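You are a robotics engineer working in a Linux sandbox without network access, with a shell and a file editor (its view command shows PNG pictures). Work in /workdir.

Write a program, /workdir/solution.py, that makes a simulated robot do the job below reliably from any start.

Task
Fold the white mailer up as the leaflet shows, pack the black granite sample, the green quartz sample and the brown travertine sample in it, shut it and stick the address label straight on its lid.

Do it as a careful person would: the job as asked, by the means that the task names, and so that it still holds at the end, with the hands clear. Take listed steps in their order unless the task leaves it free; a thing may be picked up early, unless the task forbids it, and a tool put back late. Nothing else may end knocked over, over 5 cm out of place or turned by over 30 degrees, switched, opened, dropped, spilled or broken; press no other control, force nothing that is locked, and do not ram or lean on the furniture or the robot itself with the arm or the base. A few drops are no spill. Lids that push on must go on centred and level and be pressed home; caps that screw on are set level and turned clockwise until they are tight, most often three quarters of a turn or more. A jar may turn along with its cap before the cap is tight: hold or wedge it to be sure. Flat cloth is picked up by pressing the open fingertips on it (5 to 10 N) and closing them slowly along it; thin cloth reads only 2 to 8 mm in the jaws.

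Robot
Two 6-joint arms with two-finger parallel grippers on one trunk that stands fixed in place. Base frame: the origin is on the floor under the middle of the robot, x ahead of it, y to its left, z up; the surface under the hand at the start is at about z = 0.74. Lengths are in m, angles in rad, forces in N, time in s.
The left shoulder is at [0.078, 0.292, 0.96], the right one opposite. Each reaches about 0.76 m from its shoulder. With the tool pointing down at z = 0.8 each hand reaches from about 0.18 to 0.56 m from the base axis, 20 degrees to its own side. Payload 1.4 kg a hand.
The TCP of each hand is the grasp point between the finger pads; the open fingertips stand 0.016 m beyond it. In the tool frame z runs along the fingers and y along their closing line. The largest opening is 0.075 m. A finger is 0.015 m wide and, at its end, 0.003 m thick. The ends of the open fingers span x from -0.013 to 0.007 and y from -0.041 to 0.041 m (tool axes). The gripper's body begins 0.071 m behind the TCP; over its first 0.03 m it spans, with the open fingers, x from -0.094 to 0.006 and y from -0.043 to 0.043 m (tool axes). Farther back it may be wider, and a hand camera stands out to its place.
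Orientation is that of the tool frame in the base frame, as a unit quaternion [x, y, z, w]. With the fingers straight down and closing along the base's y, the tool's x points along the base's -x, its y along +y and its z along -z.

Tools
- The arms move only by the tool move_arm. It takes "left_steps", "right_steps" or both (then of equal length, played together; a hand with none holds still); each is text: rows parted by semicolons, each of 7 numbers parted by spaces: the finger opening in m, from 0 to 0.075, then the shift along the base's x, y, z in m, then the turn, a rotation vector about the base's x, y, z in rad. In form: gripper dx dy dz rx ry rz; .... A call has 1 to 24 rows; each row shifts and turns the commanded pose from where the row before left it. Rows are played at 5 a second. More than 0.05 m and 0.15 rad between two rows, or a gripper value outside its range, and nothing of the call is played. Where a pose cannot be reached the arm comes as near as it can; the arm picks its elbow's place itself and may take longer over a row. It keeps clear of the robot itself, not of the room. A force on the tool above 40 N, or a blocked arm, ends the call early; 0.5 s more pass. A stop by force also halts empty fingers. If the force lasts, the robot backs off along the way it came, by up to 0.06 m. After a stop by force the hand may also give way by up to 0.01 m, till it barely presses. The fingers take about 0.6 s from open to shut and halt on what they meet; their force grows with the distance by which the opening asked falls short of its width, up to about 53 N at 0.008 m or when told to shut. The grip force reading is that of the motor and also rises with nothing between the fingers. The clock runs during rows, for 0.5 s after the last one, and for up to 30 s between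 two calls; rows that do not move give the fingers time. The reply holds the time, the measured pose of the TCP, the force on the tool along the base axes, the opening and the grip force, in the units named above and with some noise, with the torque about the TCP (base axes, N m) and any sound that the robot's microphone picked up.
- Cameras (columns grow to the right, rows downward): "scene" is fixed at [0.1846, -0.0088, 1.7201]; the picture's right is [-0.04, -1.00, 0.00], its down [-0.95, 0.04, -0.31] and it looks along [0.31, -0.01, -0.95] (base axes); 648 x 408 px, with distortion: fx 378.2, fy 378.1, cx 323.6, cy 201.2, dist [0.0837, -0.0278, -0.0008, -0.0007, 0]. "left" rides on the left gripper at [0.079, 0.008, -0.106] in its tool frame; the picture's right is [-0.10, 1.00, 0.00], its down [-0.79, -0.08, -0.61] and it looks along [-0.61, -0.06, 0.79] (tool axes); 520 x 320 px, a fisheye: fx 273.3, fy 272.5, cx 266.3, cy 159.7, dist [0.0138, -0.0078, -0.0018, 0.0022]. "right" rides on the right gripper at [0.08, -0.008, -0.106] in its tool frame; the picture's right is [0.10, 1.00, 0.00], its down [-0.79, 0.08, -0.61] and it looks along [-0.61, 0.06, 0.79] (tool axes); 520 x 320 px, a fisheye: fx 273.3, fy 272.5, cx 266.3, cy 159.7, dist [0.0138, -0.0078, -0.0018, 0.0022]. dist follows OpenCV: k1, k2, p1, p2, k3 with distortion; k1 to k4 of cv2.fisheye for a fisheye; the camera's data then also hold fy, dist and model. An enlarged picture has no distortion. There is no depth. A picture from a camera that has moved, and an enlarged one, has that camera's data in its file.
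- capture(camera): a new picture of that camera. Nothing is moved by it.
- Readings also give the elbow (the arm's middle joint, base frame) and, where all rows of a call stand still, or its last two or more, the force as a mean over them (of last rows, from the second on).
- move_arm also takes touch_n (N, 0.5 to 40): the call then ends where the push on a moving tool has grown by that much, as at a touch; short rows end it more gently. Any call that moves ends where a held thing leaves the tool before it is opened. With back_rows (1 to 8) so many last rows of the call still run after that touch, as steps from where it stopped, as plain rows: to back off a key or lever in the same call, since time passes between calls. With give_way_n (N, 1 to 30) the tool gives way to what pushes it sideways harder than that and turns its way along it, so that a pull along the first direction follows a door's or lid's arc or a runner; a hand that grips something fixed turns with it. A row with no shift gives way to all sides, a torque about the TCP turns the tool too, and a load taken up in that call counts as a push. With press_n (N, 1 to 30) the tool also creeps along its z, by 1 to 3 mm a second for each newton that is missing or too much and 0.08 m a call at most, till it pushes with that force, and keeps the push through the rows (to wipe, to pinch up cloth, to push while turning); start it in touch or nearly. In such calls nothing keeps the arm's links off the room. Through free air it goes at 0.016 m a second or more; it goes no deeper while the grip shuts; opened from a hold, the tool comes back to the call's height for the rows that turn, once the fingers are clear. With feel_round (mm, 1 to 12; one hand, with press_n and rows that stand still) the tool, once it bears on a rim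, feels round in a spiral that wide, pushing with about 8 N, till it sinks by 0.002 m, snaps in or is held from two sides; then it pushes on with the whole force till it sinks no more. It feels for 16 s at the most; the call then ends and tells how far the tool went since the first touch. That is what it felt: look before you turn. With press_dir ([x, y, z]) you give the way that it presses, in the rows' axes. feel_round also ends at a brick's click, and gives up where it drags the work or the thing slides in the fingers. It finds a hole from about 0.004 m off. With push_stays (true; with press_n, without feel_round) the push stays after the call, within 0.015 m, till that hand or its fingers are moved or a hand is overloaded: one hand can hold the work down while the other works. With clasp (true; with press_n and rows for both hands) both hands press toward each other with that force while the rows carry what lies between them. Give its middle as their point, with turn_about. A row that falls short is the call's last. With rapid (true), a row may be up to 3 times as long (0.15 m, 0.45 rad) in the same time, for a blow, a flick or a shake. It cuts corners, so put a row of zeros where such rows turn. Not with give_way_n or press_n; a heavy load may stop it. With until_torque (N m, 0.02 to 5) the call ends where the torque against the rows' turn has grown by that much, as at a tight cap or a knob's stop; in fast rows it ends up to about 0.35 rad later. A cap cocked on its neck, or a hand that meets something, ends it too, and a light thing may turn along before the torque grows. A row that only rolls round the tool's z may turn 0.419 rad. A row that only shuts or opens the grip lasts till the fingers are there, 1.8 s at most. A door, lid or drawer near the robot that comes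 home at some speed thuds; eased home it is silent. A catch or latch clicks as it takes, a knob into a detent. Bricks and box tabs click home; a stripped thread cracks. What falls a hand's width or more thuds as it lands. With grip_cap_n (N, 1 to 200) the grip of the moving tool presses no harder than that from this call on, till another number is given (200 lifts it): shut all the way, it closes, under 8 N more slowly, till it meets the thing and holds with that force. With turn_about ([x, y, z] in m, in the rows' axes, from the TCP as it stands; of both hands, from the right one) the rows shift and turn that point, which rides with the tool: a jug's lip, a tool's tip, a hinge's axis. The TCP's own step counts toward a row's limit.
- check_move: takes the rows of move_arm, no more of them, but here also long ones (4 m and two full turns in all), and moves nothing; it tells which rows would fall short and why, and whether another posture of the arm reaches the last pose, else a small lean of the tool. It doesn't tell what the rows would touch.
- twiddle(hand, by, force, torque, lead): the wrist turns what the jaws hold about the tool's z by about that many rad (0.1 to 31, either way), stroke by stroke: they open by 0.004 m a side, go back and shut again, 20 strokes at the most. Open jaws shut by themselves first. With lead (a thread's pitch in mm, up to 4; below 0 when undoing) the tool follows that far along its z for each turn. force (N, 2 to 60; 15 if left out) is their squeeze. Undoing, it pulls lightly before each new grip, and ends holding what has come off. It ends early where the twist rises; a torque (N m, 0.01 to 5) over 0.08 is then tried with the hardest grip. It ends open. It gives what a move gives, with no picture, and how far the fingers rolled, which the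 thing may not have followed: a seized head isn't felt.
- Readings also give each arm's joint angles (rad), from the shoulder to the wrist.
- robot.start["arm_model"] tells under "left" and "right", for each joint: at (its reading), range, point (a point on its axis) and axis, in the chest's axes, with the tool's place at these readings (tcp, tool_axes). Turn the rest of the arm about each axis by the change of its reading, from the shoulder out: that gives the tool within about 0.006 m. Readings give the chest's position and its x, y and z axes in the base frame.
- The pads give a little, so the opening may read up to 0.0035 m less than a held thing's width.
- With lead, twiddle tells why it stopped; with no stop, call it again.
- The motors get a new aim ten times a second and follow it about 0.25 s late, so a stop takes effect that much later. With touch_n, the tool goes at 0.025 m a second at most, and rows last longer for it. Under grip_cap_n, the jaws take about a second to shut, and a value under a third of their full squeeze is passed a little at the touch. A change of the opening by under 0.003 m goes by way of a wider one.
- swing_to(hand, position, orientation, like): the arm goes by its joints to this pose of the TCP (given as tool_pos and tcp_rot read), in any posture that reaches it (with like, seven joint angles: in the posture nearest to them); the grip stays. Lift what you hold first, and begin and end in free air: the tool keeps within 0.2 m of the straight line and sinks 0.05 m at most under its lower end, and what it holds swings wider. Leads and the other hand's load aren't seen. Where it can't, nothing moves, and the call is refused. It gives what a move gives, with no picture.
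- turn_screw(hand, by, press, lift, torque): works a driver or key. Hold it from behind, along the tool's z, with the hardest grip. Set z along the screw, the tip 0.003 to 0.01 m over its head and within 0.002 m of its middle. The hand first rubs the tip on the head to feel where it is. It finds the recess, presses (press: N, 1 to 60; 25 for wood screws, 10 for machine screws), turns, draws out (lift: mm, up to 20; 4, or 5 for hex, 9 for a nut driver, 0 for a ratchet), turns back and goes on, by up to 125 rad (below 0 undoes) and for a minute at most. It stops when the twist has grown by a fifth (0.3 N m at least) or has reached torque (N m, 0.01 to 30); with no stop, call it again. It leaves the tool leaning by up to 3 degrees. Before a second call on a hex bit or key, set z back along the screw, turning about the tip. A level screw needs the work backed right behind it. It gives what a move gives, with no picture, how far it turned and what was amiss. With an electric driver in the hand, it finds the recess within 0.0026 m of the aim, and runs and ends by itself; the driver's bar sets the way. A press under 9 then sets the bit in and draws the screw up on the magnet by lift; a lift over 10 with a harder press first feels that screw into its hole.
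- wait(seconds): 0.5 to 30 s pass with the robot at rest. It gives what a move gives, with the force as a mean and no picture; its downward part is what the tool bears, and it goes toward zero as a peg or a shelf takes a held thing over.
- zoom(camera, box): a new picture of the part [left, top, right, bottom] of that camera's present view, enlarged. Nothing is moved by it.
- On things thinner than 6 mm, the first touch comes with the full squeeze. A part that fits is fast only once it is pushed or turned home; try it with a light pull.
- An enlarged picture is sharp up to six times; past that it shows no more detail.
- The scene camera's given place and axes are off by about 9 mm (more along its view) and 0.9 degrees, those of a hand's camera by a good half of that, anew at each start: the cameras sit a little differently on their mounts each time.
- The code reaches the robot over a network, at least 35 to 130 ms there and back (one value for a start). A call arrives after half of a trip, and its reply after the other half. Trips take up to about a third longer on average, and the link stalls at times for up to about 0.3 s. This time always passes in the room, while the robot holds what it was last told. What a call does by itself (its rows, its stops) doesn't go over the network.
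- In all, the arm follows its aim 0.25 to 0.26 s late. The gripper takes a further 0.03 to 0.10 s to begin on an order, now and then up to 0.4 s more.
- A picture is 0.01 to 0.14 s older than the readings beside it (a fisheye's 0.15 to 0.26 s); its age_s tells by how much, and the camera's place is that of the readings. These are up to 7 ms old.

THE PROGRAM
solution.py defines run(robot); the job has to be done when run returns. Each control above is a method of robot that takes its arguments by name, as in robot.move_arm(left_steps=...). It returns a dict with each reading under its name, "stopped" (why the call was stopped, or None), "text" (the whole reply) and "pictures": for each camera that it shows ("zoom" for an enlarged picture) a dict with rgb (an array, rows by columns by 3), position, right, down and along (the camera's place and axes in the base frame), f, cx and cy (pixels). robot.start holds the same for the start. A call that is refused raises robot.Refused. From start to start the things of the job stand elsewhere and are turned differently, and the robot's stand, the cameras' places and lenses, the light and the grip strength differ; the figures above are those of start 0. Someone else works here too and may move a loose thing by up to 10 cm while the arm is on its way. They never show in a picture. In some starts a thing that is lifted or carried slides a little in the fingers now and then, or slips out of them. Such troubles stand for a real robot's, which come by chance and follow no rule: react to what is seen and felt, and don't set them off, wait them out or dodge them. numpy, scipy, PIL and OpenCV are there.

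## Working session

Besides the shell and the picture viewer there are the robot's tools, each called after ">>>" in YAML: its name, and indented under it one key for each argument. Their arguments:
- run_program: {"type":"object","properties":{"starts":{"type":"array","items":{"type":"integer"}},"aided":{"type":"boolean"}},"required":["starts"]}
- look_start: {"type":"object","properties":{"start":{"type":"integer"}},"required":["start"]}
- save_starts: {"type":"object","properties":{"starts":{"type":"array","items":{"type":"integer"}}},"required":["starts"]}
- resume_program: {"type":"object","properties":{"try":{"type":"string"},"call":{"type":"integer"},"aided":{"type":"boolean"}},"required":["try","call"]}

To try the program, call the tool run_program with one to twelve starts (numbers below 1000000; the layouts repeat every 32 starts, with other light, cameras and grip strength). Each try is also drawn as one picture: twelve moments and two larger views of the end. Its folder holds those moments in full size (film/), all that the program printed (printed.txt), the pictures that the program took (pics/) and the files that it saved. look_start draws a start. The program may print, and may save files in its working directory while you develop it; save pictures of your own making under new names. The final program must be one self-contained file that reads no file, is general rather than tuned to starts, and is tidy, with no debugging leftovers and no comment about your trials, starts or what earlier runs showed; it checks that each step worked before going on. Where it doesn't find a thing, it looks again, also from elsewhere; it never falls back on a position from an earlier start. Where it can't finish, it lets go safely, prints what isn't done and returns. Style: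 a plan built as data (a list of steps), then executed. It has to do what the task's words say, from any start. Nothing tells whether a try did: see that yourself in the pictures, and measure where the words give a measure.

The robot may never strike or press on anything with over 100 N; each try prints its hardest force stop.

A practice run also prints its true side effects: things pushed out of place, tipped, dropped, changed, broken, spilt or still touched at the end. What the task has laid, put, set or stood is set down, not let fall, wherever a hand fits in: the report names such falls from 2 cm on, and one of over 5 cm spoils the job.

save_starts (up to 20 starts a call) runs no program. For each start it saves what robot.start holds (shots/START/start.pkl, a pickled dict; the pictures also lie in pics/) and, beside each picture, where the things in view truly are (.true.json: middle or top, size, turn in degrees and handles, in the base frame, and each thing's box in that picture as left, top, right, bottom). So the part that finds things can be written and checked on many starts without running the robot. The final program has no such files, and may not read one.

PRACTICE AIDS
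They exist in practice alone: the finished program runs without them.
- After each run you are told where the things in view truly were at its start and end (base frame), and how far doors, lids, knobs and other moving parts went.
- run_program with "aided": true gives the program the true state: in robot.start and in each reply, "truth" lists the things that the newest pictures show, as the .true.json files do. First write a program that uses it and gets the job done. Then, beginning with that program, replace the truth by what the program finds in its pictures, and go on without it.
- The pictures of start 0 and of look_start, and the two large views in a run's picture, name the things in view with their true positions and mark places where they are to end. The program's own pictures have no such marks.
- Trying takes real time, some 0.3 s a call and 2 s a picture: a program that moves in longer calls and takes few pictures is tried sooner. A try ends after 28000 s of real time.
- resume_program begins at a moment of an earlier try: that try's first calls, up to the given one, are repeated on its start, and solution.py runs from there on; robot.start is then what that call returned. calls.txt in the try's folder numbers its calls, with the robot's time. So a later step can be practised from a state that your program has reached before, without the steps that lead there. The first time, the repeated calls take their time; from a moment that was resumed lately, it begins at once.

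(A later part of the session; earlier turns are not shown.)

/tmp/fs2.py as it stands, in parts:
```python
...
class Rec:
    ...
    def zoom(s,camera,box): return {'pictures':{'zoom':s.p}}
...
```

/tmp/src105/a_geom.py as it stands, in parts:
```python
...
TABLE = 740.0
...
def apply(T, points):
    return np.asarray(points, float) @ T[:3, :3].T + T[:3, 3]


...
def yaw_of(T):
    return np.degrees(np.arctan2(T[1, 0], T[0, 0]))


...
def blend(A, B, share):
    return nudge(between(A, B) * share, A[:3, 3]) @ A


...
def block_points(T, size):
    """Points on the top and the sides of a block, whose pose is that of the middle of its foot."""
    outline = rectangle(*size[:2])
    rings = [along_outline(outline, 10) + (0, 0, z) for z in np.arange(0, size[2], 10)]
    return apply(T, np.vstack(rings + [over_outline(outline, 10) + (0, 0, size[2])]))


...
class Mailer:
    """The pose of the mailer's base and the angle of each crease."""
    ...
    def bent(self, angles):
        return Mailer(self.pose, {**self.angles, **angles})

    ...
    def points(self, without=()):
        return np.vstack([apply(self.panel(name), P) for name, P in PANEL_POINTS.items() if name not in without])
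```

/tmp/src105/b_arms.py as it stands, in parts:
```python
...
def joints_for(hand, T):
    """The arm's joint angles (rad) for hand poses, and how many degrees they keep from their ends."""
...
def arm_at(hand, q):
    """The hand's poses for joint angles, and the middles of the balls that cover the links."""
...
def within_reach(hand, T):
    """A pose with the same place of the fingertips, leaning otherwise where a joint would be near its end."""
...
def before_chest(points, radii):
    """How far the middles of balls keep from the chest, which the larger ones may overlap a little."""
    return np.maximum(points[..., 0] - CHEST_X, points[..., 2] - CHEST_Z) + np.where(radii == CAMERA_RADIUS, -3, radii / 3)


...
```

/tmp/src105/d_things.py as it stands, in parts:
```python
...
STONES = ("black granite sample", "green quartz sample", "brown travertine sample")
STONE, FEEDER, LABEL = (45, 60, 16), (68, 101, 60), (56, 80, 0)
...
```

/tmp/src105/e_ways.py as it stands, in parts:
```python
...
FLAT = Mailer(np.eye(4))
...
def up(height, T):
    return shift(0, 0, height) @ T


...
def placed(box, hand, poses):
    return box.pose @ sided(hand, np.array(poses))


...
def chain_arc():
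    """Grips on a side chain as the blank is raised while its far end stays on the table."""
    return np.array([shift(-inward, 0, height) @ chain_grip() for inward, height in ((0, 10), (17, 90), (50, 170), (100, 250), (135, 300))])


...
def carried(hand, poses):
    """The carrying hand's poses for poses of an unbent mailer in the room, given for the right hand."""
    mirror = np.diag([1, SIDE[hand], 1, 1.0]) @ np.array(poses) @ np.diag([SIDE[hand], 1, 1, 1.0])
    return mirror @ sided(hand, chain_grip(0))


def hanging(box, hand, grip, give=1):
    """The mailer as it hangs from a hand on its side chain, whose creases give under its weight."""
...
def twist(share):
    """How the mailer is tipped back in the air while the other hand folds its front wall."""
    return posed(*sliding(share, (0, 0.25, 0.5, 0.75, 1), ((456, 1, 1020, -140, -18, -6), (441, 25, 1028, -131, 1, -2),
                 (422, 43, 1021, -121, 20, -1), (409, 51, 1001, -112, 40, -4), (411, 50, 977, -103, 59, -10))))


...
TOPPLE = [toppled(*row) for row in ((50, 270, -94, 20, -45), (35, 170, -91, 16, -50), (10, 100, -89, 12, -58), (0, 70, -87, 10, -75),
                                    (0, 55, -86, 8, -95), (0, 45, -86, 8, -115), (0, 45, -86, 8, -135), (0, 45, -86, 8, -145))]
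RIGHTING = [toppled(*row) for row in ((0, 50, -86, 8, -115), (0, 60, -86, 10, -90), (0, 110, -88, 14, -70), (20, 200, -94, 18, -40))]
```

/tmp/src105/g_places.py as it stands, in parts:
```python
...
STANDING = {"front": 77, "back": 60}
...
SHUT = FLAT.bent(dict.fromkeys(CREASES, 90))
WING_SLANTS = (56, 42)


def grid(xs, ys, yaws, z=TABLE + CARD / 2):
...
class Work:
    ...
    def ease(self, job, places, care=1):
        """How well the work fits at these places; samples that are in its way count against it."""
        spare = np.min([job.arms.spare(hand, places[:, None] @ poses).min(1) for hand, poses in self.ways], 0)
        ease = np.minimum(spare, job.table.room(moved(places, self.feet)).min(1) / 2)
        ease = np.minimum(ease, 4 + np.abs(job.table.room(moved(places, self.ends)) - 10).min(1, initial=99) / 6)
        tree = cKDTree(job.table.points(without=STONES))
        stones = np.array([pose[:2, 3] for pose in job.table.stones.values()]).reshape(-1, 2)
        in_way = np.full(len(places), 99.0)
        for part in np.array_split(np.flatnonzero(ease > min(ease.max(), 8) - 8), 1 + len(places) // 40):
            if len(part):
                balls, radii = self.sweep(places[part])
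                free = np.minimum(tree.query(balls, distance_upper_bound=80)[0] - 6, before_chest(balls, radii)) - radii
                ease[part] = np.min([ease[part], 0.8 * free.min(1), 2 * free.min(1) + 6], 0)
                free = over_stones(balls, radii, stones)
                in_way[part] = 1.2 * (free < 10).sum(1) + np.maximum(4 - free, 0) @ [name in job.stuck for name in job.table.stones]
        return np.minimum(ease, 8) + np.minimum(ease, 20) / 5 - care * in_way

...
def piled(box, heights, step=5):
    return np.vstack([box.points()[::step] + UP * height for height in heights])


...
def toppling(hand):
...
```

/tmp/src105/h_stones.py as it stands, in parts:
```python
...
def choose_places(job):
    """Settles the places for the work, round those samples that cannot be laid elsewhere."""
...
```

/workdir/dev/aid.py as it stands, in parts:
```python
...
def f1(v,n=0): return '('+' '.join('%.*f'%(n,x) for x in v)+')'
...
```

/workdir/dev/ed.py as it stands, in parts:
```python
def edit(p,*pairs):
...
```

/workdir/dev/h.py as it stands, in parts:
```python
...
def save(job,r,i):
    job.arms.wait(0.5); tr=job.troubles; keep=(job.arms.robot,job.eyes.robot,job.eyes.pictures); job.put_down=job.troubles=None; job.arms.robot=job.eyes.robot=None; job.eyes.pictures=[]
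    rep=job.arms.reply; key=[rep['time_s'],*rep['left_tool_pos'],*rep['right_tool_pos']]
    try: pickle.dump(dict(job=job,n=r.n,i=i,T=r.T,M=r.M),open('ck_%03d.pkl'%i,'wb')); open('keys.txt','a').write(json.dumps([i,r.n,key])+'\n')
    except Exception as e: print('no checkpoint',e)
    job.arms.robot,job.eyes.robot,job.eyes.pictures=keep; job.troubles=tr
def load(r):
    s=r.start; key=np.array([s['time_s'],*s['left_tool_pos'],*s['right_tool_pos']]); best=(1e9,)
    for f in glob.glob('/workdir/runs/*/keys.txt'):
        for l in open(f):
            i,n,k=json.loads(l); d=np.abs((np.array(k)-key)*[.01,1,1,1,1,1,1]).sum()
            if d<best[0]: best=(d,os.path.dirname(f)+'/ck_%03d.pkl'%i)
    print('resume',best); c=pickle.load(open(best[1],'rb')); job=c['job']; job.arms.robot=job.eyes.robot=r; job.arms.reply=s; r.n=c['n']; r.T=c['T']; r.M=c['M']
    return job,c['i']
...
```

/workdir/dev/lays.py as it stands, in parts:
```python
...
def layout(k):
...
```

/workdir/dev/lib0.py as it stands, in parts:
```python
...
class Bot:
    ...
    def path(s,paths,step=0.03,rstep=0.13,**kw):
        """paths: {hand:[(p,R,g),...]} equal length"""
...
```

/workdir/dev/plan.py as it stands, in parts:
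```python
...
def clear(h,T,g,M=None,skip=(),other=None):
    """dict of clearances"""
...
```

```bash
cd /workdir; cat > /tmp/q.py <<'E'
import json,numpy as np,cv2,glob,os
from PIL import Image,ImageDraw
d='runs/105_start162/pics/'
tiles=[]
for f in sorted(glob.glob(d+'*zoom.png'))+[]:
    n=int(os.path.basename(f)[:3])
    if n<63 or n>400: continue
    j=json.load(open(f[:-4]+'.json'))
    j=j.get('camera',j) if isinstance(j,dict) and 'position' not in j else j
    p=np.array([0.493,-0.184,0.8])-np.array(j['position'])
    x,y,z=[p@np.array(j[k]) for k in('right','down','along')]
    u,v=j['cx']+j['f']*x/z,j['cy']+j['f']*y/z
    im=Image.open(f); r=j['f']*0.11/z
    if -r/3<u<im.width+r/3 and -r/3<v<im.height+r/3:
        t=im.crop((int(u-r),int(v-r),int(u+r),int(v+r))).resize((170,170)); ImageDraw.Draw(t).text((2,2),str(n),fill=(255,255,0)); tiles.append(t)
W=8;S=Image.new('RGB',(170*W,170*((len(tiles)+W-1)//W)))
for i,t in enumerate(tiles): S.paste(t,(170*(i%W),170*(i//W)))
S.save('/tmp/s.png');print(len(tiles))
E
python3 - < /tmp/q.py; cut -c1-150 runs/105_start162/log.txt | sed -n 56,113p
```

```text
37
[82 112s] == 35 fold_ends cpu17 wall314
[83 113s]     R (345 16 814) d (1 -1 1 -0 -0 -0) F (3 2 -1) g0.0
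[85 113s] look r 0.98  (345 31 -96) 
[86 115s]     R (343 16 813) d (-1 -0 0 -0 -0 -0) F (1 1 -1) g0.0
[87 116s]     R (345 15 756) d (1 -0 1 -0 -0 0) F (-3 -3 1) g0.0
[88 116s]     R (342 15 755) d (-1 -1 0 0 -0 0) F (2 2 -1) g0.0
[89 118s]     R (343 18 744) d (0 0 0 0 0 0) F (2 1 1) g0.0
[90 120s]     R (344 21 742) d (1 3 -3 1 0 -0) F (-1 -7 20) g0.0
[91 122s]     L (352 255 804) d (1 -1 0 -0 -0 0) F (-4 1 -0) g59.8
[93 122s] look l 0.96  (347 36 -97) 
[94 123s]     L (355 260 805) d (1 -0 1 0 0 0) F (-2 -0 -0) g59.8
[95 124s]     L (352 262 757) d (-2 1 1 0 0 0) F (-2 -0 1) g59.8
[96 125s]     L (354 261 755) d (-0 0 -1 -0 -0 -0) F (1 -1 -0) g59.8
[97 126s]     L (354 261 743) d (0 0 0 0 -0 0) F (1 0 2) g59.8
[98 129s]     L (352 241 770) d (3 16 1 5 -1 -1) F (2 5 -0) g60.2
[99 134s]     L (367 218 767) d (1 -2 1 -0 0 0) F (-0 1 -0) g59.8
[100 136s]     L (353 261 803) d (-1 1 -1 0 -0 -0) F (-1 0 -1) g59.8
[102 136s] look l 0.95  (347 36 -97) 
[103 138s]     L (354 261 804) d (1 -0 -0 -0 0 0) F (-4 0 1) g59.8
[104 139s]     L (355 261 758) d (1 -0 2 -0 0 0) F (0 -0 0) g59.8
[105 139s]     L (353 261 755) d (-0 -0 -1 -0 0 0) F (-0 0 2) g59.8
[106 141s]     L (354 261 743) d (0 0 0 0 0 -0) F (2 -0 1) g59.8
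[107 144s]     L (350 242 769) d (1 16 -0 4 -1 -2) F (1 4 -2) g60.2
[108 148s]     L (370 237 766) d (5 17 0 5 -2 0) F (-1 7 3) g60.4
[110 155s]     L (367 215 782) d (-1 1 -2 0 -1 -0) F (-0 1 -1) g60.0
[111 156s]     L (368 224 766) d (-0 -1 -1 0 -0 -0) F (-2 -2 1) g24.8
[112 157s]     L (369 224 767) d (0 -1 -0 0 0 0) F (0 0 -0) g2.0
[113 159s]     R (342 18 831) d (-2 -3 -11 -1 -0 -0) F (3 1 -1) g0.0
[114 163s]     R (280 -441 920) d (-0 -1 0 -0 0 -0) F (2 0 0) g0.0
[115 168s]     L (352 93 1062) d (-1 2 -5 1 -0 -0) F (-0 -0 -2) g2.0
[116 173s]     L (291 89 1063) d (-1 1 -6 1 1 0) F (2 -1 2) g2.0
[117 174s]     L (292 87 1069) d (-0 -0 -1 -0 0 0) F (-1 1 -3) g2.0
[118 178s]     R (334 -198 1016) d (-0 -0 -1 -0 0 -0) F (-0 -2 1) g75.0
[120 178s] aloft 0.91 (383 -34 960) (-41 -18 47) LO=-9 LT=-15 LI=-16 RO=-2
[121 180s]     R (300 -185 977) d (0 0 1 0 -0 0) F (0 -2 1) g75.0
[122 182s]     R (342 -134 953) d (-0 1 -1 0 -0 0) F (-1 -1 1) g75.0
[123 183s]     R (343 -134 954) d (0 1 -0 0 -0 0) F (1 0 -0) g2.0
[124 184s]     R (374 -144 991) d (-2 2 -3 0 1 1) F (-2 4 -2) g2.0
[125 189s]     L (321 88 1029) d (2 -1 5 -0 1 -1) F (-0 -0 1) g2.0
[125 189s]     R (415 -130 970) d (-0 2 -1 1 0 -0) F (-3 -1 -1) g2.0
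[127 202s]     L (306 84 1053) d (1 -1 5 -1 0 -1) F (0 -0 1) g2.0
[127 202s]     R (393 -140 970) d (-1 2 -0 0 0 0) F (-2 1 -2) g2.0
[128 203s]     R (393 -141 970) d (-1 1 -0 1 1 0) F (2 0 1) g40.0
[129 205s]     R (378 -188 1019) d (2 -1 -1 -0 0 0) F (0 0 -2) g40.0
[130 209s]     R (280 -439 922) d (-0 1 2 -1 -0 0) F (-0 1 1) g40.0
[131 214s]     L (311 136 1114) d (1 -0 2 -0 -0 0) F (-2 -2 -2) g2.0
[132 215s]     L (310 136 1113) d (-0 -0 1 -0 -0 0) F (-1 -1 -0) g2.0
[134 222s]     L (372 154 850) d (4 0 8 -1 -2 3) F (0 5 -0) g2.0
[136 242s]     L (276 140 1033) d (-0 -0 0 -0 -0 0) F (2 1 -1) g2.0
[137 247s]     L (380 -96 1111) d (-0 -1 1 -0 1 -0) F (3 -1 1) g2.0
[138 252s]     L (390 37 781) d (-1 -3 4 -1 1 -1) F (-4 -0 2) g2.0
[139 253s]     L (391 40 767) d (-0 0 1 -1 0 -0) F (-1 1 0) g2.0
[140 253s] look  0.97  (372 -148 -96) front=79 back=61 flap=3 LO=5 LT=9 LI=9 RW=2
[141 257s]     L (398 95 765) d (1 1 -1 0 -0 0) F (-2 -0 1) g43.6
[142 258s]     L (397 95 854) d (1 1 -3 0 0 0) F (2 -0 -2) g43.6
[144 258s] look l 0.92  (374 -149 -96) front=78 back=62 flap=2 LBE=-2 RW=2
[145 262s] ck 40
[145 262s] == 40 fold_ear left front cpu23 wall779
```

View /tmp/s.png

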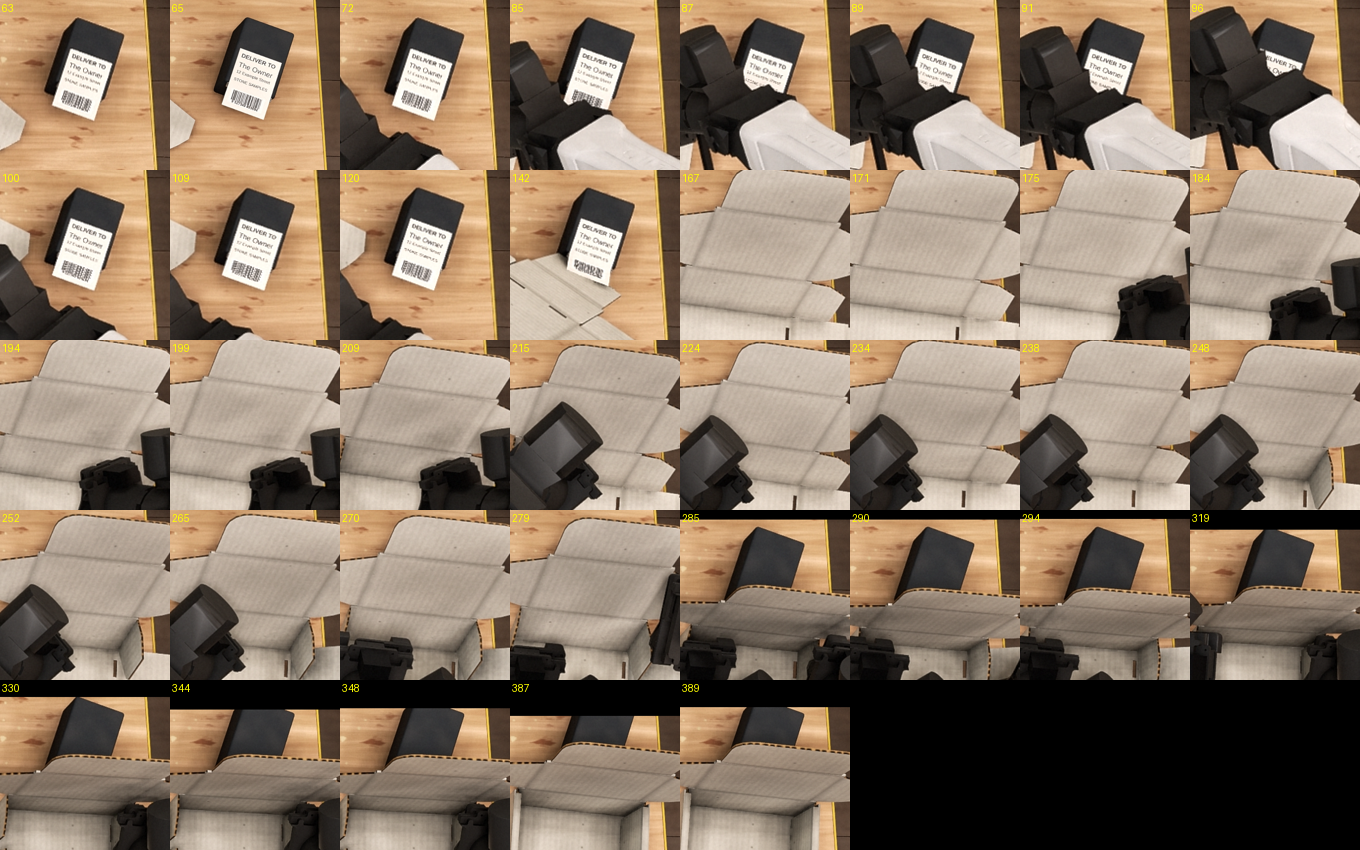

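```bash
cd /workdir; cat dev/pl.py; cat /tmp/pl_before.txt | cut -c1-220; sed -n '/^def parking/,/^def pack_stone/p' src/h_stones.py; grep -n "def block_points" -A8 src/a_geom.py; grep -n "def points" -A8 src/a_geom.py; sed -n 25,27p runs/105_start162/log.txt
```

```text
from lays import *
import n as N
_bp=N.best_places; S=[]
def bp(job):
    o=_bp(job); S.append(o); return o
N.best_places=bp
for k in map(int,sys.argv[1:]):
    job=layout(k); t=job.table; t0=time.time(); S.clear()
    choose_places(job); o=[o for o in S if o[3] is job.places][0]; fin={**t.stones,**{m[0]:m[3] for m in job.moves}}
    print(k,'ease %.0f'%o[0],job.carrier[0],len(S),len(job.slide),*['%s%s'%(n[:2],f1([*p[:2,3],yaw_of(p)])) for n,p in job.places.items() if n!='twist'],*['%s>%s%d%s'%(m[0][:2],m[1][0][0],m[1][1],f1(m[2][:2,3])) for m in job.moves],'free',f1([over_stones(*o[4],p[None,:2,3])[0] for p in fin.values()]),'%.0fs'%(time.time()-t0),flush=True)
0 ease 8 r 1 0 st(411 -19 -103) to(340 -30 -16) si(435 60 -90) gr>l30(659 236) bl>r50(527 -316) free (18 17 36) 3s
1 ease 10 l 1 0 st(440 -80 -91) to(310 15 16) si(405 -45 -90) bl>l30(623 212) free (25 9 54) 3s
2 ease 6 r 1 2 st(330 150 -84) to(310 30 0) si(375 120 -95) gr>l30(599 368) br>l0(491 380) bl>l30(263 -220) free (19 21 15) 9s
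3 ease 11 r 1 2 st(410 -30 -96) to(340 -30 -16) si(390 -45 -95) bl>l0(359 260) free (23 7 22) 4s
4 ease 2 l 1 2 st(350 0 -96) to(310 -15 4) si(375 135 -85) gr>l15(563 392) bl>l15(551 308) free (3 8 55) 12s
5 ease 10 l 1 2 st(370 -30 -96) to(310 15 16) si(390 45 -90) br>l30(599 176) gr>l30(623 260) bl>r40(443 -304) free (22 21 28) 8s
6 ease -1 l 1 2 st(340 30 -96) to(310 -15 4) si(375 135 -85) br>l15(575 308) bl>l-15(359 308) bl>l30(611 224) free (58 16 20) 9s
7 ease 10 l 1 2 st(390 -30 -90) to(310 -30 0) si(390 -150 -95) br>l15(575 248) free (23 16 19) 5s
8 ease 10 l 1 2 st(350 -60 -96) to(385 30 12) si(405 45 -90) br>l30(659 272) bl>r40(647 -208) free (20 10 43) 9s
9 ease 10 l 1 2 st(410 30 -90) to(340 -30 0) si(390 -150 -90) free (12 20 18) 3s
10 ease 8 r 1 2 st(330 0 -84) to(310 30 0) si(375 120 -95) br>l30(623 320) gr>l15(551 236) free (7 13 18) 7s
11 ease 10 l 1 2 st(370 -30 -96) to(340 30 16) si(390 75 -85) gr>l30(623 176) bl>l15(575 332) free (5 39 44) 6s
12 ease 11 l 1 2 st(410 -90 -84) to(340 30 16) si(375 -105 -90) free (11 18 34) 3s
13 ease 6 r 1 2 st(330 30 -84) to(325 45 4) si(375 165 -95) gr>l30(599 416) bl>l-15(359 392) bl>l30(659 248) free (21 24 20) 7s
14 ease 10 r 1 0 st(465 -46 -112) to(415 -60 -16) si(390 -30 -90) bl>l30(635 272) free (74 24 9) 3s
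15 ease 10 r 2 2 st(410 -90 -96) to(325 0 -8) si(375 135 -90) gr>l30(611 212) bl>l15(539 260) free (18 18 0) 14s
16 ease 3 l 1 2 st(340 0 -96) to(310 -15 4) si(375 135 -85) br>l15(575 308) gr>l30(611 164) bl>l0(359 332) bl>l15(563 392) free (8 22 20) 12s
17 ease 10 r 1 2 st(370 -30 -90) to(340 -30 -16) si(375 -75 -90) gr>l15(503 212) free (18 21 12) 5s
18 ease 10 r 1 2 st(390 30 -96) to(340 -30 -16) si(390 60 -95) gr>l15(515 320) bl>l30(611 308) br>l30(623 200) free (20 18 19) 8s
19 ease 10 l 1 2 st(370 -90 -102) to(310 -30 0) si(405 90 -85) free (17 11 86) 8s
20 ease 10 l 1 0 st(386 -10 -100) to(340 -30 0) si(390 105 -85) br>l15(575 260) free (9 21 16) 7s
21 ease 7 l 1 2 st(340 30 -96) to(325 0 8) si(375 120 -85) bl>l30(623 356) br>l30(647 224) free (55 33 56) 8s
22 ease 8 l 1 2 st(340 -30 -96) to(310 -30 0) si(375 105 -85) gr>l15(551 260) bl>r46(395 -328) free (25 18 39) 7s
23 ease 11 l 1 2 st(340 -90 -102) to(340 30 16) si(390 15 -85) gr>l30(635 140) bl>r30(407 -292) free (6 33 12) 3s
24 ease 10 r 1 0 st(435 68 -106) to(340 -30 -16) si(390 -60 -95) bl>l30(587 320) gr>l0(383 284) free (24 22 15) 3s
25 ease 10 r 1 2 st(370 60 -90) to(325 0 -8) si(375 75 -90) free (18 28 12) 4s
26 ease 11 r 1 0 st(432 56 -97) to(340 -30 -16) si(405 90 -90) gr>l15(575 368) bl>l30(623 248) free (21 21 14) 4s
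27 ease 9 r 1 0 st(443 -24 -106) to(385 -60 -20) si(375 -75 -90) gr>l15(479 272) free (22 23 46) 3s
def parking(job, name, needed=(NOTHING, np.zeros(1)), ways=ANY_WAY):
    """Where a sample would be clear of the balls that the work needs, and easy to take again.

    Returns how good that is, the way to grip it, the spot for that grip and the sample's pose there.
    """
    spots = np.mgrid[215:680:12, -460:480:12].reshape(2, -1).T
    spots = spots[job.table.room(spots) > 30]
    spots = spots[cKDTree(job.things(without=[name])[:, :2]).query(spots)[0] > 50]
    free = np.concatenate([over_stones(*needed, part) for part in np.array_split(spots, 40)])
    merit = np.minimum(np.min([free - 2, free / 2 + 2, job.table.room(spots) / 2 - 13], 0), 11)
    far = np.linalg.norm(spots - job.table.stones[name][:2, 3], axis=1)
    options = [(-99, None, None, job.table.stones[name])]
    for way in ways:
        ease, hand, yaw, grip, width = stone_hold(job, name, [way])
        if ease > -5:
            poses = np.array([lying(*spot, np.degrees(np.arctan2(*(spot - SHOULDER[hand][:2])[::-1])) - 90, TABLE) for spot in spots])
            now = np.minimum(ease, grip_ease(job, job.box, hand, name, poses @ grip, 72))
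            later = grip_ease(job, BOXED.at(job.places["sides"]), hand, name, poses @ stone_grip(), 72)
            scores = np.min([now, later, merit], 0) + 5 * np.minimum(now, 0) - far / 200 - daring(way) - (width - STONE[0]) / 5
            options.append((scores.max(), way, poses[scores.argmax()], poses[scores.argmax()] @ turn(UP, -yaw)))
    return max(options, key=lambda option: option[0])


def park_stone(job, name, way, spot, _):
    hand, yaw, grip, width = pick_stone(job, name, [way])
    job.spoilt.append((hand, spot @ grip))
    job.travel(hand, aloft(job, hand, name, spot @ grip), without=[name], bulk=25)
    set_stone(job, hand, spot @ grip, width)
    job.spoilt.pop()
    job.table.stones[name] = spot @ turn(UP, -yaw)


def clearing(job, needed):
    """The moves for samples that lie in the way of the folding, or that the folded mailer would stand before.

    A sample that is hard to grip may go by way of a handier spot.  Also tells how far each is still in the way.
    """
    moves, stones, now = [], job.table.stones, dict(job.table.stones)
    for name in 2 * sorted(STONES, key=lambda name: -stone_hold(job, name, PACKING)[0]):
        free = over_stones(*needed, now[name][None, :2, 3])[0]
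        if stones[name] is now[name] and (free < 4 or stone_hold(job, name, ANY_WAY, BOXED.at(job.places["sides"]))[0] < 3):
            steps = [parking(job, name, needed)]
            if free < 4 and steps[0][0] < 4:
                first = parking(job, name)
                stones[name] = first[-1]
                steps = max(steps, [first, parking(job, name, needed)], key=lambda way: min(step[0] for step in way) - 3 * len(way))
            good = all(way and score + daring(way) > min(0, free / 2) + 1 for score, way, _, _ in steps)
            moves += [(name, *step[1:]) for step in steps if good]
            stones[name] = steps[-1][-1] if good else now[name]
    job.table.stones = now
    return moves, {name: max(0, 2 - over_stones(*needed, pose[None, :2, 3])[0]) for name, pose in stones.items()}


def choose_places(job):
    """Settles the places for the work, round those samples that cannot be laid elsewhere."""
    job.stuck, options = [], []
    for _ in range(3):
        ease, job.carrier, job.slide, job.places, needed = best_places(job)
        job.moves, in_way = clearing(job, needed)
        options.append((min(ease, 4) - sum(in_way.values()), job.carrier, job.slide, job.places, job.moves))
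        worst = max(in_way, key=in_way.get)
        if not in_way[worst] or worst in job.stuck:
            break
        job.stuck.append(worst)
    _, job.carrier, job.slide, job.places, job.moves = max(options, key=lambda option: option[0])


def clear_stones(job):
    for move in job.moves:
        park_stone(job, *move)


def reaching(job, ways, place):
    """Those ways to grip a sample whose hand can lay it in a box at that place."""
    spare = {hand: job.arms.spare(hand, place @ sided(hand, np.array([OVER_BOX, IN_BOX]) @ stone_grip())).min() for hand in SIDE}
    return [way for way in ways if spare[way[0]] >= min(3, max(spare.values()))]


def make_way(job, name):
    """Moves the box if it stands before a sample, or too far from the hand that can take the sample."""
    def ease(place):
        return min(stone_hold(job, name, reaching(job, ANY_WAY, place), BOXED.at(place))[0], 8) - apart(place, job.box.pose) / 100

    def room(poses):
        return tree.query(moved(np.array(poses), BOXED.points()))[0].min()

    tree, here = cKDTree(job.table.points()), job.box.pose
    places = [place for place in grid((360, 390, 425), np.arange(-120, 121, 30), [-90])
              if room([place]) > 25 and room([blend(here, place, share) for share in (0.2, 0.4, 0.6, 0.8)]) > min(15, room([here]) - 3)]
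    best = max([here] + places, key=ease)
    if ease(best) > ease(here) + 1:
        move_box(job, best)


def pack_stone(job, name):
138:def block_points(T, size):
139-    """Points on the top and the sides of a block, whose pose is that of the middle of its foot."""
140-    outline = rectangle(*size[:2])
141-    rings = [along_outline(outline, 10) + (0, 0, z) for z in np.arange(0, size[2], 10)]
142-    return apply(T, np.vstack(rings + [over_outline(outline, 10) + (0, 0, size[2])]))
143-
144-
145-# ---------------------------------------------------------------- the mailer
146-
214:    def points(self, without=()):
215-        return np.vstack([apply(self.panel(name), P) for name, P in PANEL_POINTS.items() if name not in without])
[56 73s] == 32 choose_places cpu9 wall195
[56 73s] table (166 -300) (877 426) leaflet 644 carrier left stuck [] slide 2 start(340 30 -96) twist(-20 -40 0) topple(310 -30 0) sides(375 -150 -95)
[56 73s] == 33 clear_stones cpu15 wall203
```

```bash
cd /workdir; sed -n '/^def bear_down/,/^def hold_side/p' src/i_fold.py
```

```text
def bear_down(job, hand, T, force):
    """Sets a fingertip down at a pose from above, and presses."""
    job.arms.go(hand, up(12, T))
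    job.arms.settle({hand: up(12, T)})
    require(job.arms.touch(hand, 30), "the %s hand does not find the mailer" % hand)
    job.arms.press(hand, force)


def slide_once(job, goal):
    """Draws the flat blank toward a pose under a fingertip of each hand."""
    arms, room = job.arms, Room(raised(job.things()), floor=0)
    tips = moved(np.array([blend(job.box.pose, goal, share) for share in np.linspace(0, 1, 5)]), PUSHED)
    poses, ease = {}, {}
    for hand in SIDE:
        poses[hand] = np.tile(lying(0, 0, -90) @ sided(hand, tool((0, 0, 0), 20, -18, 20)), tips.shape[:2] + (1, 1))
        poses[hand][..., :3, 3] = tips
        free = room.clearance(balls_at(hand, joints_for(hand, poses[hand])[0], 0)).min(-1)
        ease[hand] = np.min([arms.spare(hand, poses[hand]), free, job.table.room(tips) - 10], (0, 1))
    between_hands = (tips[:, :, None, 1] - tips[:, None, :, 1]).min(0)
    score = np.minimum(np.minimum(ease[L][:, None], ease[R]), np.minimum(12, (between_hands - 90) / 6)) + np.minimum(between_hands, 260) / 100
    if score.max() < 4:
        return False
    paths = {hand: poses[hand][:, i] for hand, i in zip(SIDE, np.unravel_index(score.argmax(), score.shape))}
    before = job.box.pose
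    for hand in SIDE:
        job.travel(hand, up(50, paths[hand][0]), 0)
    job.look(L, R, creep=0)
    if apart(before, job.box.pose) < 12:
        for hand in SIDE:
            bear_down(job, hand, paths[hand][0], DRAG - 5)
        for _ in range(4):
            steps = [blend(job.box.pose, goal, share) @ inverse(job.box.pose) for share in (0.25, 0.5, 0.75, 1)]
            tips = {hand: arms.pose(hand)[:3, 3] for hand in SIDE}
            outward = max(unit(apply(steps[-1], tip) - tip)[:2] @ unit((tip - SHOULDER[hand])[:2]) for hand, tip in tips.items()) > 0.3
            paths = {hand: [shift(apply(step, tip) - tip) @ arms.aim[hand] for step in steps] for hand, tip in tips.items()}
            if min(room.clearance(balls_at(hand, joints_for(hand, paths[hand][-1])[0], 0)).min() for hand in SIDE) < -3:
                break
            try:
                arms.move(paths, step=5 if outward else 10, press_n=DRAG - 5 * outward, press_dir=[0, 0, -1], push_stays=True)
            except Trouble:
                break
            finally:
                job.eyes.expect_pose(blend(job.box.pose, goal, 0.7), 8 + apart(job.box.pose, goal) / 4, 5)
            job.look(creep=0)
            if apart(job.box.pose, goal) < 10:
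                break
        eased = {hand: shift((arms.pose(hand) - arms.aim[hand])[:3, 3] * (1, 1, 0)) @ arms.aim[hand] for hand in SIDE}
        arms.move({hand: [up(20, eased[hand]), up(80, eased[hand])] for hand in SIDE})
        job.look(L, R, creep=0)
    return True


def slide_blank(job):
    """Brings the flat blank to where a hand can get under its side."""
    for goal in job.slide:
        for _ in range(3):
            if apart(job.box.pose, goal) > (18 if goal is job.slide[-1] else 30):
                most = min(1, 50 / (1e-6 + abs(between(job.box.pose, goal)[5])))
                require(any(slide_once(job, blend(job.box.pose, goal, most * share)) for share in (1, 0.6, 0.3)), "the blank cannot be slid")


def hold_base(job, hand, others):
    """Bears down on the base with a fingertip, clear of the given poses of the other hand."""
    if job.holder == (hand, "base"):
        return
    job.release()
    holds = job.on(hand, BASE_HOLDS)
    balls = balls_at(hand, joints_for(hand, holds)[0], 0)
    taken = balls_at(OTHER[hand], joints_for(OTHER[hand], job.on(OTHER[hand], others))[0], SCOOP_GAP)
    free = np.min([Room(raised(job.things()), other, floor=0).clearance(balls).min(1) for other in taken], 0)
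    spare = np.minimum(job.arms.spare(hand, holds), job.arms.spare(hand, up(100, holds)))
    best = BASE_HOLDS[np.argmax(np.minimum(spare, free) + (spare + free) / 20)]
    if Room(NOTHING, job.arms.balls(OTHER[hand]), floor=0).clearance(balls_at(hand, joints_for(hand, job.on(hand, up(70, best)))[0], 0)).min() < 40:
        job.travel(OTHER[hand], job.on(OTHER[hand], scoop(-14, 110)))
    job.approach(hand, up(70, best), 0)
    bear_down(job, hand, job.on(hand, best), 18)
    job.holder = (hand, "base")


def get_under(job, hand, then):
    """Works a finger under the end of a flat side chain, or dips under one that juts out over the table's edge, and goes on through some more poses."""
    arms = job.arms
    for lower, jutting in ((0, 70), (2, 36), (-2, 30), (4, 30)):
        job.approach(hand, scoop(-14, 60), SCOOP_GAP)
        beside = job.on(hand, scoop(-14, 0))
        arms.go(hand, up(12, beside))
        arms.settle({hand: up(12, beside)})
        landed = arms.touch(hand, 18, 6)
        if not landed and job.table.room(apply(job.box.pose, (SIDE[hand] * CHAIN_END, 0, 0))) < -jutting:
            return arms.go(hand, *job.on(hand, SCOOP_DIP + then), step=14)
        level = (arms.pose(hand) - beside)[2, 3] if landed else lower
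        arms.go(hand, *up(level, job.on(hand, SCOOP_UP)), step=6)
        arms.go(hand, *up(level, job.on(hand, SCOOP_UNDER[:2])), step=14)
        if SIDE[hand] * job.box.pose[:3, 0] @ (arms.pose(hand) - arms.aim[hand])[:3, 3] > 4:
            return arms.go(hand, *up(level, job.on(hand, SCOOP_UNDER[2:] + then)), step=14)
    raise Trouble("the %s hand does not get under the card" % hand)


def lift_blank(job):
    """Grips the side chain that lies between the fingers, and lifts the blank by it."""
    arms, hand = job.arms, job.carrier
    arms.go(hand, job.on(hand, chain_grip()), gap=25, step=10)
    arms.grip(hand, 1, 5, "the side of the blank")
    job.rest(OTHER[hand])
    arms.carrying, job.put_down = hand, lambda: (job.rest(OTHER[hand]), lower_blank(job), leave_blank(job))
    arms.go(hand, *[within_reach(hand, T) for T in job.on(hand, chain_arc()[1:])], step=20)


def take_up(job):
    hold_base(job, OTHER[job.carrier], SCOOP_UP + SCOOP_UNDER)
    get_under(job, job.carrier, SCOOP_GRIP)
    lift_blank(job)


def carry(job, T):
    """Takes the hanging blank through the air by the arm's joints, high enough for its far end."""
    hand = job.carrier
    way = arm_at(hand, np.linspace(*joints_for(hand, np.array([job.arms.aim[hand], T]))[0], 7)[1:])[0]
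    lowest = [hanging(job.box, hand, pose).points()[:, 2].min() for pose in way]
    job.arms.go(hand, *[within_reach(hand, up(max(0, TABLE + 40 - low), pose)) for pose, low in zip(way, lowest)], step=16)


def fold_front(job):
    """Folds the front wall in the air: one hand turns the wall and the other the blank."""
    arms, hand, other = job.arms, job.carrier, OTHER[job.carrier]

    def stage(share):
        grip = job.places["twist"] @ carried(hand, twist(share))
        box = hanging(job.box.bent({"front": max(135 * share, job.box.angles["front"])}), hand, grip)
        return box, {hand: grip, other: placed(box, other, front_grip(facing(box, other)))}

    def through(shares):
        arms.move({one: [stage(share)[1][one] for share in shares] for one in SIDE}, step=20)

    box, poses = stage(job.box.angles["front"] / 135)
    carry(job, poses[hand])
    arms.settle({hand: poses[hand]})
    arms.travel(other, behind(70, poses[other]), np.vstack([box.points(), job.table.points()]), WIDE)
    box = job.eyes.look_aloft([hanging(job.box, hand, arms.pose(hand), give) for give in (1, 1.3, 1.6, 2)], other)
    T = placed(box, other, front_grip(facing(box, other)))
    arms.settle({other: behind(70, T)})
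    arms.go(other, T)
    arms.grip(other, 1, 5, "the front wall")
    arms.go(other, poses[other], step=15)
    through(np.linspace(max(0, job.box.angles["front"] / 135), 1, 11)[1:])
    arms.wait(10)
    through((0.9, 0.8, 0.7, 0.63))
    arms.carrying = None
    arms.jaws(other, 40)
    arms.back_off(other, 70)
    arms.carrying = hand
    job.eyes.expect({"front": STANDING["front"]}, or_as_before=True)
    arms.travel(other, REST[other], np.vstack([hanging(job.box, hand, arms.pose(hand)).points(), job.table.points()]))


def fold_back(job):
    """Folds the back wall against the table by tipping the base over it."""
    arms, hand = job.arms, job.carrier
    there, back = (job.places["topple"] @ carried(hand, poses) for poses in (TOPPLE, RIGHTING))
    carry(job, there[0])
    arms.settle({hand: there[0]})
    arms.go(hand, *there[1:], step=20)
    arms.wait(15)
    arms.go(hand, *back, step=20)
    job.eyes.expect({"back": STANDING["back"]}, or_as_before=True)


def lower_blank(job):
    """Lays the blank where its sides are to be folded, or back where it lay if it is still flat."""
    arms, hand = job.arms, job.carrier
    place = job.places["sides" if job.box.angles["back"] > 45 else "start"]
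    way = [within_reach(hand, pose) for pose in placed(Mailer(place), hand, chain_arc()[::-1])]
    carry(job, way[0])
    arms.go(hand, *way, step=18)
    arms.settle({hand: placed(Mailer(place), hand, chain_grip())})
    arms.carrying = None
    job.eyes.expect({hand + " " + name: 9 for name in CHAIN}, 4)
    job.eyes.expect_pose(place, 12, 5)


def leave_blank(job):
    arms, hand = job.arms, job.carrier
    arms.go(hand, *[shift(job.box.pose[:3, 0] * SIDE[hand] * out) @ arms.aim[hand] for out in (4, 8, 55)], gap=44, step=8)
    arms.go(hand, within_reach(hand, up(90, arms.aim[hand])))
    job.eyes.expect({hand + " " + name: 0 for name in CHAIN}, 3)
    job.look(hand)


def fold_ends(job):
    """Folds the front and the back wall up; the latter once more if the lid's weight would tip the blank over."""
    take_up(job)
    if job.box.angles["front"] < 60:
        fold_front(job)
    if job.box.angles["back"] < 45:
        fold_back(job)
    lower_blank(job)
    if job.eyes.glance(tilt=3, least=0.5).angles["back"] < 56.5:
        job.look(tilt=3)
        hold_base(job, OTHER[job.carrier], [chain_grip()])
        job.look(tilt=1)
        lift_blank(job)
        fold_back(job)
        lower_blank(job)
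    leave_blank(job)
    require(job.box.angles["front"] > 60 and job.box.angles["back"] > 45, "a wall has not stayed up")


def fold_ear(job, hand, end):
    """Pushes an ear in, well past square, so that it stays there."""
    arms, ear = job.arms, "%s %s ear" % (hand, end)

    def clear_of(T):
        poses = np.array([up(30 * share, behind(70 * share, T)) for share in (1, 0.8, 0.6, 0.45)])
        return poses[np.argmax(np.minimum(arms.spare(hand, job.on(hand, poses)), 1))]

    if job.box.angles[ear] > 62:
        return
    hold_base(job, OTHER[hand], [ear_push(job.seen_by(hand), wall, angle) for wall in EAR_LEANS for angle in (75, 145)] + [chain_push(100)])
    now = max(job.box.angles[ear], 0)
    job.approach(hand, clear_of(ear_push(job.seen_by(hand), end, now, 28)), 0)
    box = job.seen_by(hand)
    start = job.on(hand, ear_push(box, end, now, 28))
    arms.go(hand, up(8, start))
    arms.settle({hand: start})
    job.bending = {ear: 80}
    arms.go(hand, *job.on(hand, [ear_push(box, end, angle) for angle in np.linspace(now, 145, 8)]), step=12)
    arms.wait(7)
    arms.go(hand, *job.on(hand, [ear_push(box, end, angle) for angle in (115, 90, 65, 50)]), step=15)
    arms.go(hand, job.on(hand, clear_of(ear_push(box, end, 45, 12))))
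    job.eyes.expect({end: job.box.angles[end]}, 5)
    job.check_bend(hand)
    require(job.box.angles[ear] > 62, "the %s has not stayed in" % ear)


def hold_side(job, hand):
```

```bash
cd /workdir; cat dev/lays.py | head -40; grep -n "PANEL_POINTS" src/a_geom.py; cat dev/build_dev.sh dev/build.sh; ls shots | tr '\n' ' '; sed -n '/^def move_box/,/^def crease_flap/p' src/j_lid.py
```

```text
import sys; sys.path.insert(0,'/workdir/dev')
from n import *
class Shots:
    Refused=RuntimeError
    def __init__(s,k): s.start=pickle.load(open(f'/workdir/shots/{k}/start.pkl','rb'))
    def capture(s,camera): return s.start
    def zoom(s,camera,box): return {'pictures':{'zoom':s.start['pictures']['scene']}}
def layout(k):
    r=Shots(k); job=Job(r); e=job.eyes; T={t['name']:t for t in json.load(open(f'/workdir/shots/{k}/pics/000_scene.true.json'))['things']}
    for h in SIDE:
        f=f'/workdir/shots/{k}/pics/000_{h}.true.json'; T={**{t['name']:t for t in json.load(open(f))['things']},**T}
    P=lambda n,z=TABLE: lying(*(1000*np.array(T[n]['centre'][:2])),T[n]['yaw'],z)
    try: d=pickle.load(open(f'/tmp/lay{k}.pkl','rb'))
    except Exception:
        e.search(np.arange(0,360,5)); e.learn([e.take(around=e.box.points())]); G=P('white mailer',741.5)@inverse(e.box.pose); t=Table(e,{})
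        d=dict(low=t.low+G[:2,3]*0+(P('white mailer')-e.box.pose)[:2,3],high=t.high+(P('white mailer')-e.box.pose)[:2,3],leaflet=apply(G,t.leaflet),wood=t.wood); pickle.dump(d,open(f'/tmp/lay{k}.pkl','wb'))
    t=Table.__new__(Table); t.__dict__.update(d); t.eyes=e; t.stones={n:P(n) for n in STONES}; t.label=P('address label',800); t.feeder=t.label@shift(0,36,-60)
    e.box=Mailer(P('white mailer',741.5)); job.table=t
    for h in SIDE:
        X=REST[h]@shift(0,0,-TIP); job.arms.reply[h+'_tool_pos']=X[:3,3]/1000; job.arms.reply[h+'_tcp_rot']=Rotation.from_matrix(X[:3,:3]).as_quat()
    job.arms.unload(L,R)
    return job
176:PANEL_POINTS = {name: over_outline(panel[3], 10) for name, panel in PANELS.items()}
215:        return np.vstack([apply(self.panel(name), P) for name, P in PANEL_POINTS.items() if name not in without])
#!/bin/bash
cd /workdir
{ cat <<'H'
import sys,types
class _M(types.ModuleType):
    def __getattr__(s,k):
        try: return _G[k]
        except KeyError: raise AttributeError(k)
_G=globals(); __name__='n'; sys.modules['n']=sys.modules['h']=_M('n')
H
cat src/[a-y]_*.py; echo; echo "import sys,glob,pickle,json,time,os,traceback"; sed -n '/^NAMES=/,/^class Dev/p' dev/aid.py | grep -v '^class Dev' | grep -v '^def posed'; sed -n '4,$p' dev/h.py; echo "run=runner(PLAN)"; } > solution.py
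#!/bin/bash
cat /workdir/src/[a-y]_*.py > /workdir/${1:-solution.py}
0 1 10 11 12 13 14 15 16 17 18 19 2 20 21 22 23 24 25 26 27 3 4 5 6 7 8 9 def move_box(job, goal):
    """Slides the folded box to a pose by one of its sides."""
    arms = job.arms
    for _ in range(3):
        if apart(job.box.pose, goal) < 14:
            return
        ends = np.array([job.box.pose, goal])
        hand = max(SIDE, key=lambda one: arms.spare(one, ends @ sided(one, SIDE_GRIP)).min() - 20 * SIDE[one] * np.sign(goal[1, 3]))
        job.rest(OTHER[hand])
        job.approach(hand, behind(65, SIDE_GRIP), 26)
        arms.go(hand, job.on(hand, SIDE_GRIP), step=15)
        arms.settle({hand: job.on(hand, SIDE_GRIP)})
        arms.grip(hand, 5, 12, "the side")
        arms.follow({hand: [goal @ sided(hand, SIDE_GRIP)]}, slack=10, step=12)
        arms.jaws(hand, 26)
        arms.back_off(hand, 65)
        job.eyes.expect_pose(goal, 6, 3)
        job.look(hand)


def best_pinch(job, box):
    """The easiest way to bring the label from its feeder onto a box: its ease, the hand, its flip and its slant."""
    room = Room(np.vstack([box.points(), job.table.points(without=["label"])]), floor=TABLE - 5)

    def ease(hand, flip, slant):
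        poses = [job.table.label @ label_pinch(height, 15, flip, slant) for height in (0, 80)]
        poses = np.array([behind(45, poses[0])] + poses + [box.pose @ ON_LID @ label_pinch(height, 22, flip, slant) for height in (55, 10)])
        free = room.clearance(balls_at(hand, joints_for(hand, poses)[0], 20))
        return min(job.arms.spare(hand, poses).min(), free[:, FINGERS:].min(), 10) - abs(slant) / 10

    return max((ease(hand, flip, slant), hand, flip, slant) for hand in SIDE for flip in (1, -1) for slant in range(-45, 46, 15))


def place_box(job):
    """Brings the box to where both hands can work its lid and where it does not bar the way to the label."""
    def ease(tucker):
        place = shutting_place(tucker)
        barring = max(0, 5 - best_pinch(job, SHUT.at(place))[0])
        return shutting(tucker).best(job, place[None], apart(job.box.pose, place) / 50 + 2 * barring)[1]

    job.release()
    job.look()
    if job.box.angles["lid"] > 15:
        return
    job.tucker = max(SIDE, key=ease)
    move_box(job, shutting_place(job.tucker))


def crease_flap(job):
```

```bash
cd /workdir/dev; cat > /tmp/q.py <<'E'
from ed import edit
edit('src/g_places.py',
('''        tree = cKDTree(job.table.points(without=STONES))
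        stones = np.array(''','''        tree, label = cKDTree(job.table.points(without=STONES)), cKDTree(block_points(job.table.label, LABEL))
        stones = np.array('''),
('''                free = np.minimum(tree.query(balls, distance_upper_bound=80)[0] - 6, before_chest(balls, radii)) - radii
''','''                from_label = label.query(balls, distance_upper_bound=80)[0] - np.where(radii > 0, 10, LABEL_BERTH)
                free = np.min([tree.query(balls, distance_upper_bound=80)[0] - 6, from_label, before_chest(balls, radii)], 0) - radii
'''),
('''WING_SLANTS = (56, 42)
''','''WING_SLANTS = (56, 42)
LABEL_BERTH = 26  # card that brushes the label's sticky underside takes the label along
'''))
E
python3 - < /tmp/q.py
cat > lb.py <<'E'
from lays import *
import n as N
_bp=N.best_places; S=[]
def bp(job):
    o=_bp(job); S.append(o); return o
N.best_places=bp
import os
if os.environ.get('B'): N.LABEL_BERTH=float(os.environ['B'])
def way(job,box,hand,a,b):
    w=arm_at(hand,np.linspace(*joints_for(hand,np.array([a,b]))[0],7))[0]
    w=[w[0]]+[within_reach(hand,up(max(0,TABLE+40-hanging(box,hand,p).points()[:,2].min()),p)) for p in w[1:]]
    return np.vstack([hanging(box,hand,blend(p,q,s),1.5).points() for p,q in zip(w,w[1:]) for s in (0,.33,.66,1)])
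for k in map(int,sys.argv[1:]):
    job=layout(k); t=job.table; t0=time.time(); S.clear()
    choose_places(job); o=[o for o in S if o[3] is job.places][0]
    h=job.carrier; P=job.places; tr=cKDTree(block_points(t.label,LABEL)); D=lambda p:min(tr.query(p)[0].min(),99)
    lift=placed(Mailer(P['start']),h,chain_arc()); tw=P['twist']@carried(h,[twist(s) for s in (0,.25,.5,.63,.75,1)])
    to=P['topple']@carried(h,TOPPLE+RIGHTING); lo=placed(Mailer(P['sides']),h,chain_arc()[::-1])
    F=FLAT.bent({'front':77}); B=FLAT.bent(STANDING)
    d=dict(start=D(apply(P['start'],piled(FLAT,(0,30,60),1))),c1=D(way(job,FLAT,h,lift[-1],tw[0])),tw=D(np.vstack([hanging(F,h,p,1.5).points() for p in tw])),
      c2=D(way(job,F,h,tw[3],to[0])),to=D(apply(P['topple'],toppling(h).card)),c3=D(way(job,B,h,to[-1],lo[0])),si=D(apply(P['sides'],piled(FLAT.bent({'front':77,'back':56}),(0,20,40,60),1))))
    print(k,'ease %.0f'%o[0],h[0],*['%s%s'%(n[:2],f1([*p[:2,3],yaw_of(p)])) for n,p in P.items() if n!='twist'],'mv',len(job.moves),'|',*['%s %.0f'%x for x in d.items() if x[1]<50],flush=True)
E
cat n.py | head; time (seq 0 27 | xargs -P2 -n14 python3 lb.py | sort -n)
```

```text
import sys,glob,pickle,json,time
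for _f in sorted(glob.glob('/workdir/src/[a-y]_*.py')): exec(compile(open(_f).read(),_f,'exec'))
np.set_printoptions(precision=1,suppress=True,linewidth=200)
_s=open('/workdir/dev/aid.py').read(); _s=_s[_s.index('NAMES='):].replace('def posed','def _posed')
exec(_s)
BOXED_={'front':85,'back':88,'right front ear':90,'right back ear':90,'left front ear':90,'left back ear':90,'right outer':90,'right top':88,'right inner':92,'left outer':90,'left top':93,'left inner':86}
def down(x,y,z): return frame((x,y,z),-UP,EY)
0 ease 8 r st(411 -19 -103) to(340 -30 -16) si(435 60 -90) mv 2 | start 39
1 ease 10 l st(440 -80 -91) to(310 15 16) si(405 -45 -90) mv 1 |
2 ease 4 r st(330 150 -84) to(310 30 0) si(375 165 -95) mv 3 | to 39
3 ease 11 r st(410 -30 -96) to(340 -30 -16) si(390 -45 -95) mv 1 |
4 ease 3 r st(350 150 -72) to(310 15 -4) si(360 195 -90) mv 2 | to 48
5 ease 10 r st(390 -30 -96) to(310 -15 -16) si(390 135 -90) mv 3 | c2 50
6 ease -5 l st(330 30 -96) to(430 60 20) si(375 135 -85) mv 3 | start 33 c1 3 tw 31 c2 39 to 25
7 ease 10 r st(370 0 -90) to(325 0 -8) si(375 90 -90) mv 4 | c2 49 to 43
8 ease 10 l st(350 -60 -96) to(385 30 12) si(405 45 -90) mv 2 | c1 33
9 ease 10 l st(410 30 -90) to(340 -30 0) si(390 -150 -90) mv 0 | c1 44 tw 31 c2 27
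10 ease 9 r st(330 150 -84) to(310 30 0) si(375 120 -95) mv 4 | to 47
11 ease 6 r st(340 120 -84) to(310 30 0) si(375 75 -95) mv 2 |
12 ease 11 l st(410 -90 -84) to(340 30 16) si(390 -60 -95) mv 0 |
13 ease 3 r st(410 150 -102) to(325 75 4) si(375 165 -95) mv 3 | to 48
14 ease 10 r st(470 -30 -102) to(415 -60 -16) si(390 -15 -90) mv 1 | to 44
15 ease 10 r st(410 -90 -96) to(325 0 -8) si(375 135 -90) mv 2 |
16 ease 0 l st(350 0 -96) to(310 -15 0) si(375 135 -85) mv 4 | start 35 c1 2 tw 16 c2 14 to 33
17 ease 10 r st(370 -30 -90) to(340 -30 -16) si(375 -75 -90) mv 1 |
18 ease 10 l st(370 0 -96) to(325 -30 0) si(390 75 -85) mv 3 |
19 ease 10 l st(370 -90 -102) to(310 -30 0) si(405 90 -85) mv 0 |
20 ease 10 l st(386 -10 -100) to(340 -30 0) si(390 105 -85) mv 1 |
21 ease 7 l st(340 30 -96) to(310 -15 4) si(375 120 -85) mv 2 | start 39 c1 3 tw 16 c2 22 to 42
22 ease 7 l st(340 -30 -96) to(310 -30 0) si(375 120 -85) mv 1 | start 32 c1 9 to 37
23 ease 10 r st(360 0 -84) to(340 -30 -16) si(390 135 -90) mv 1 |
24 ease 10 r st(430 60 -96) to(340 -30 -16) si(405 -75 -95) mv 2 | start 45 c1 45 tw 43 c2 2
25 ease 10 r st(340 30 -84) to(325 0 -8) si(375 75 -90) mv 0 |
26 ease 11 r st(432 56 -97) to(340 -30 -16) si(405 90 -90) mv 2 | c1 48 tw 45 c2 20 to 42
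27 ease 10 r st(470 -30 -96) to(385 -45 -16) si(390 135 -90) mv 2 | start 39 c2 47 to 48
real	2m24.542s
user	4m40.931s
sys	0m0.829s
```

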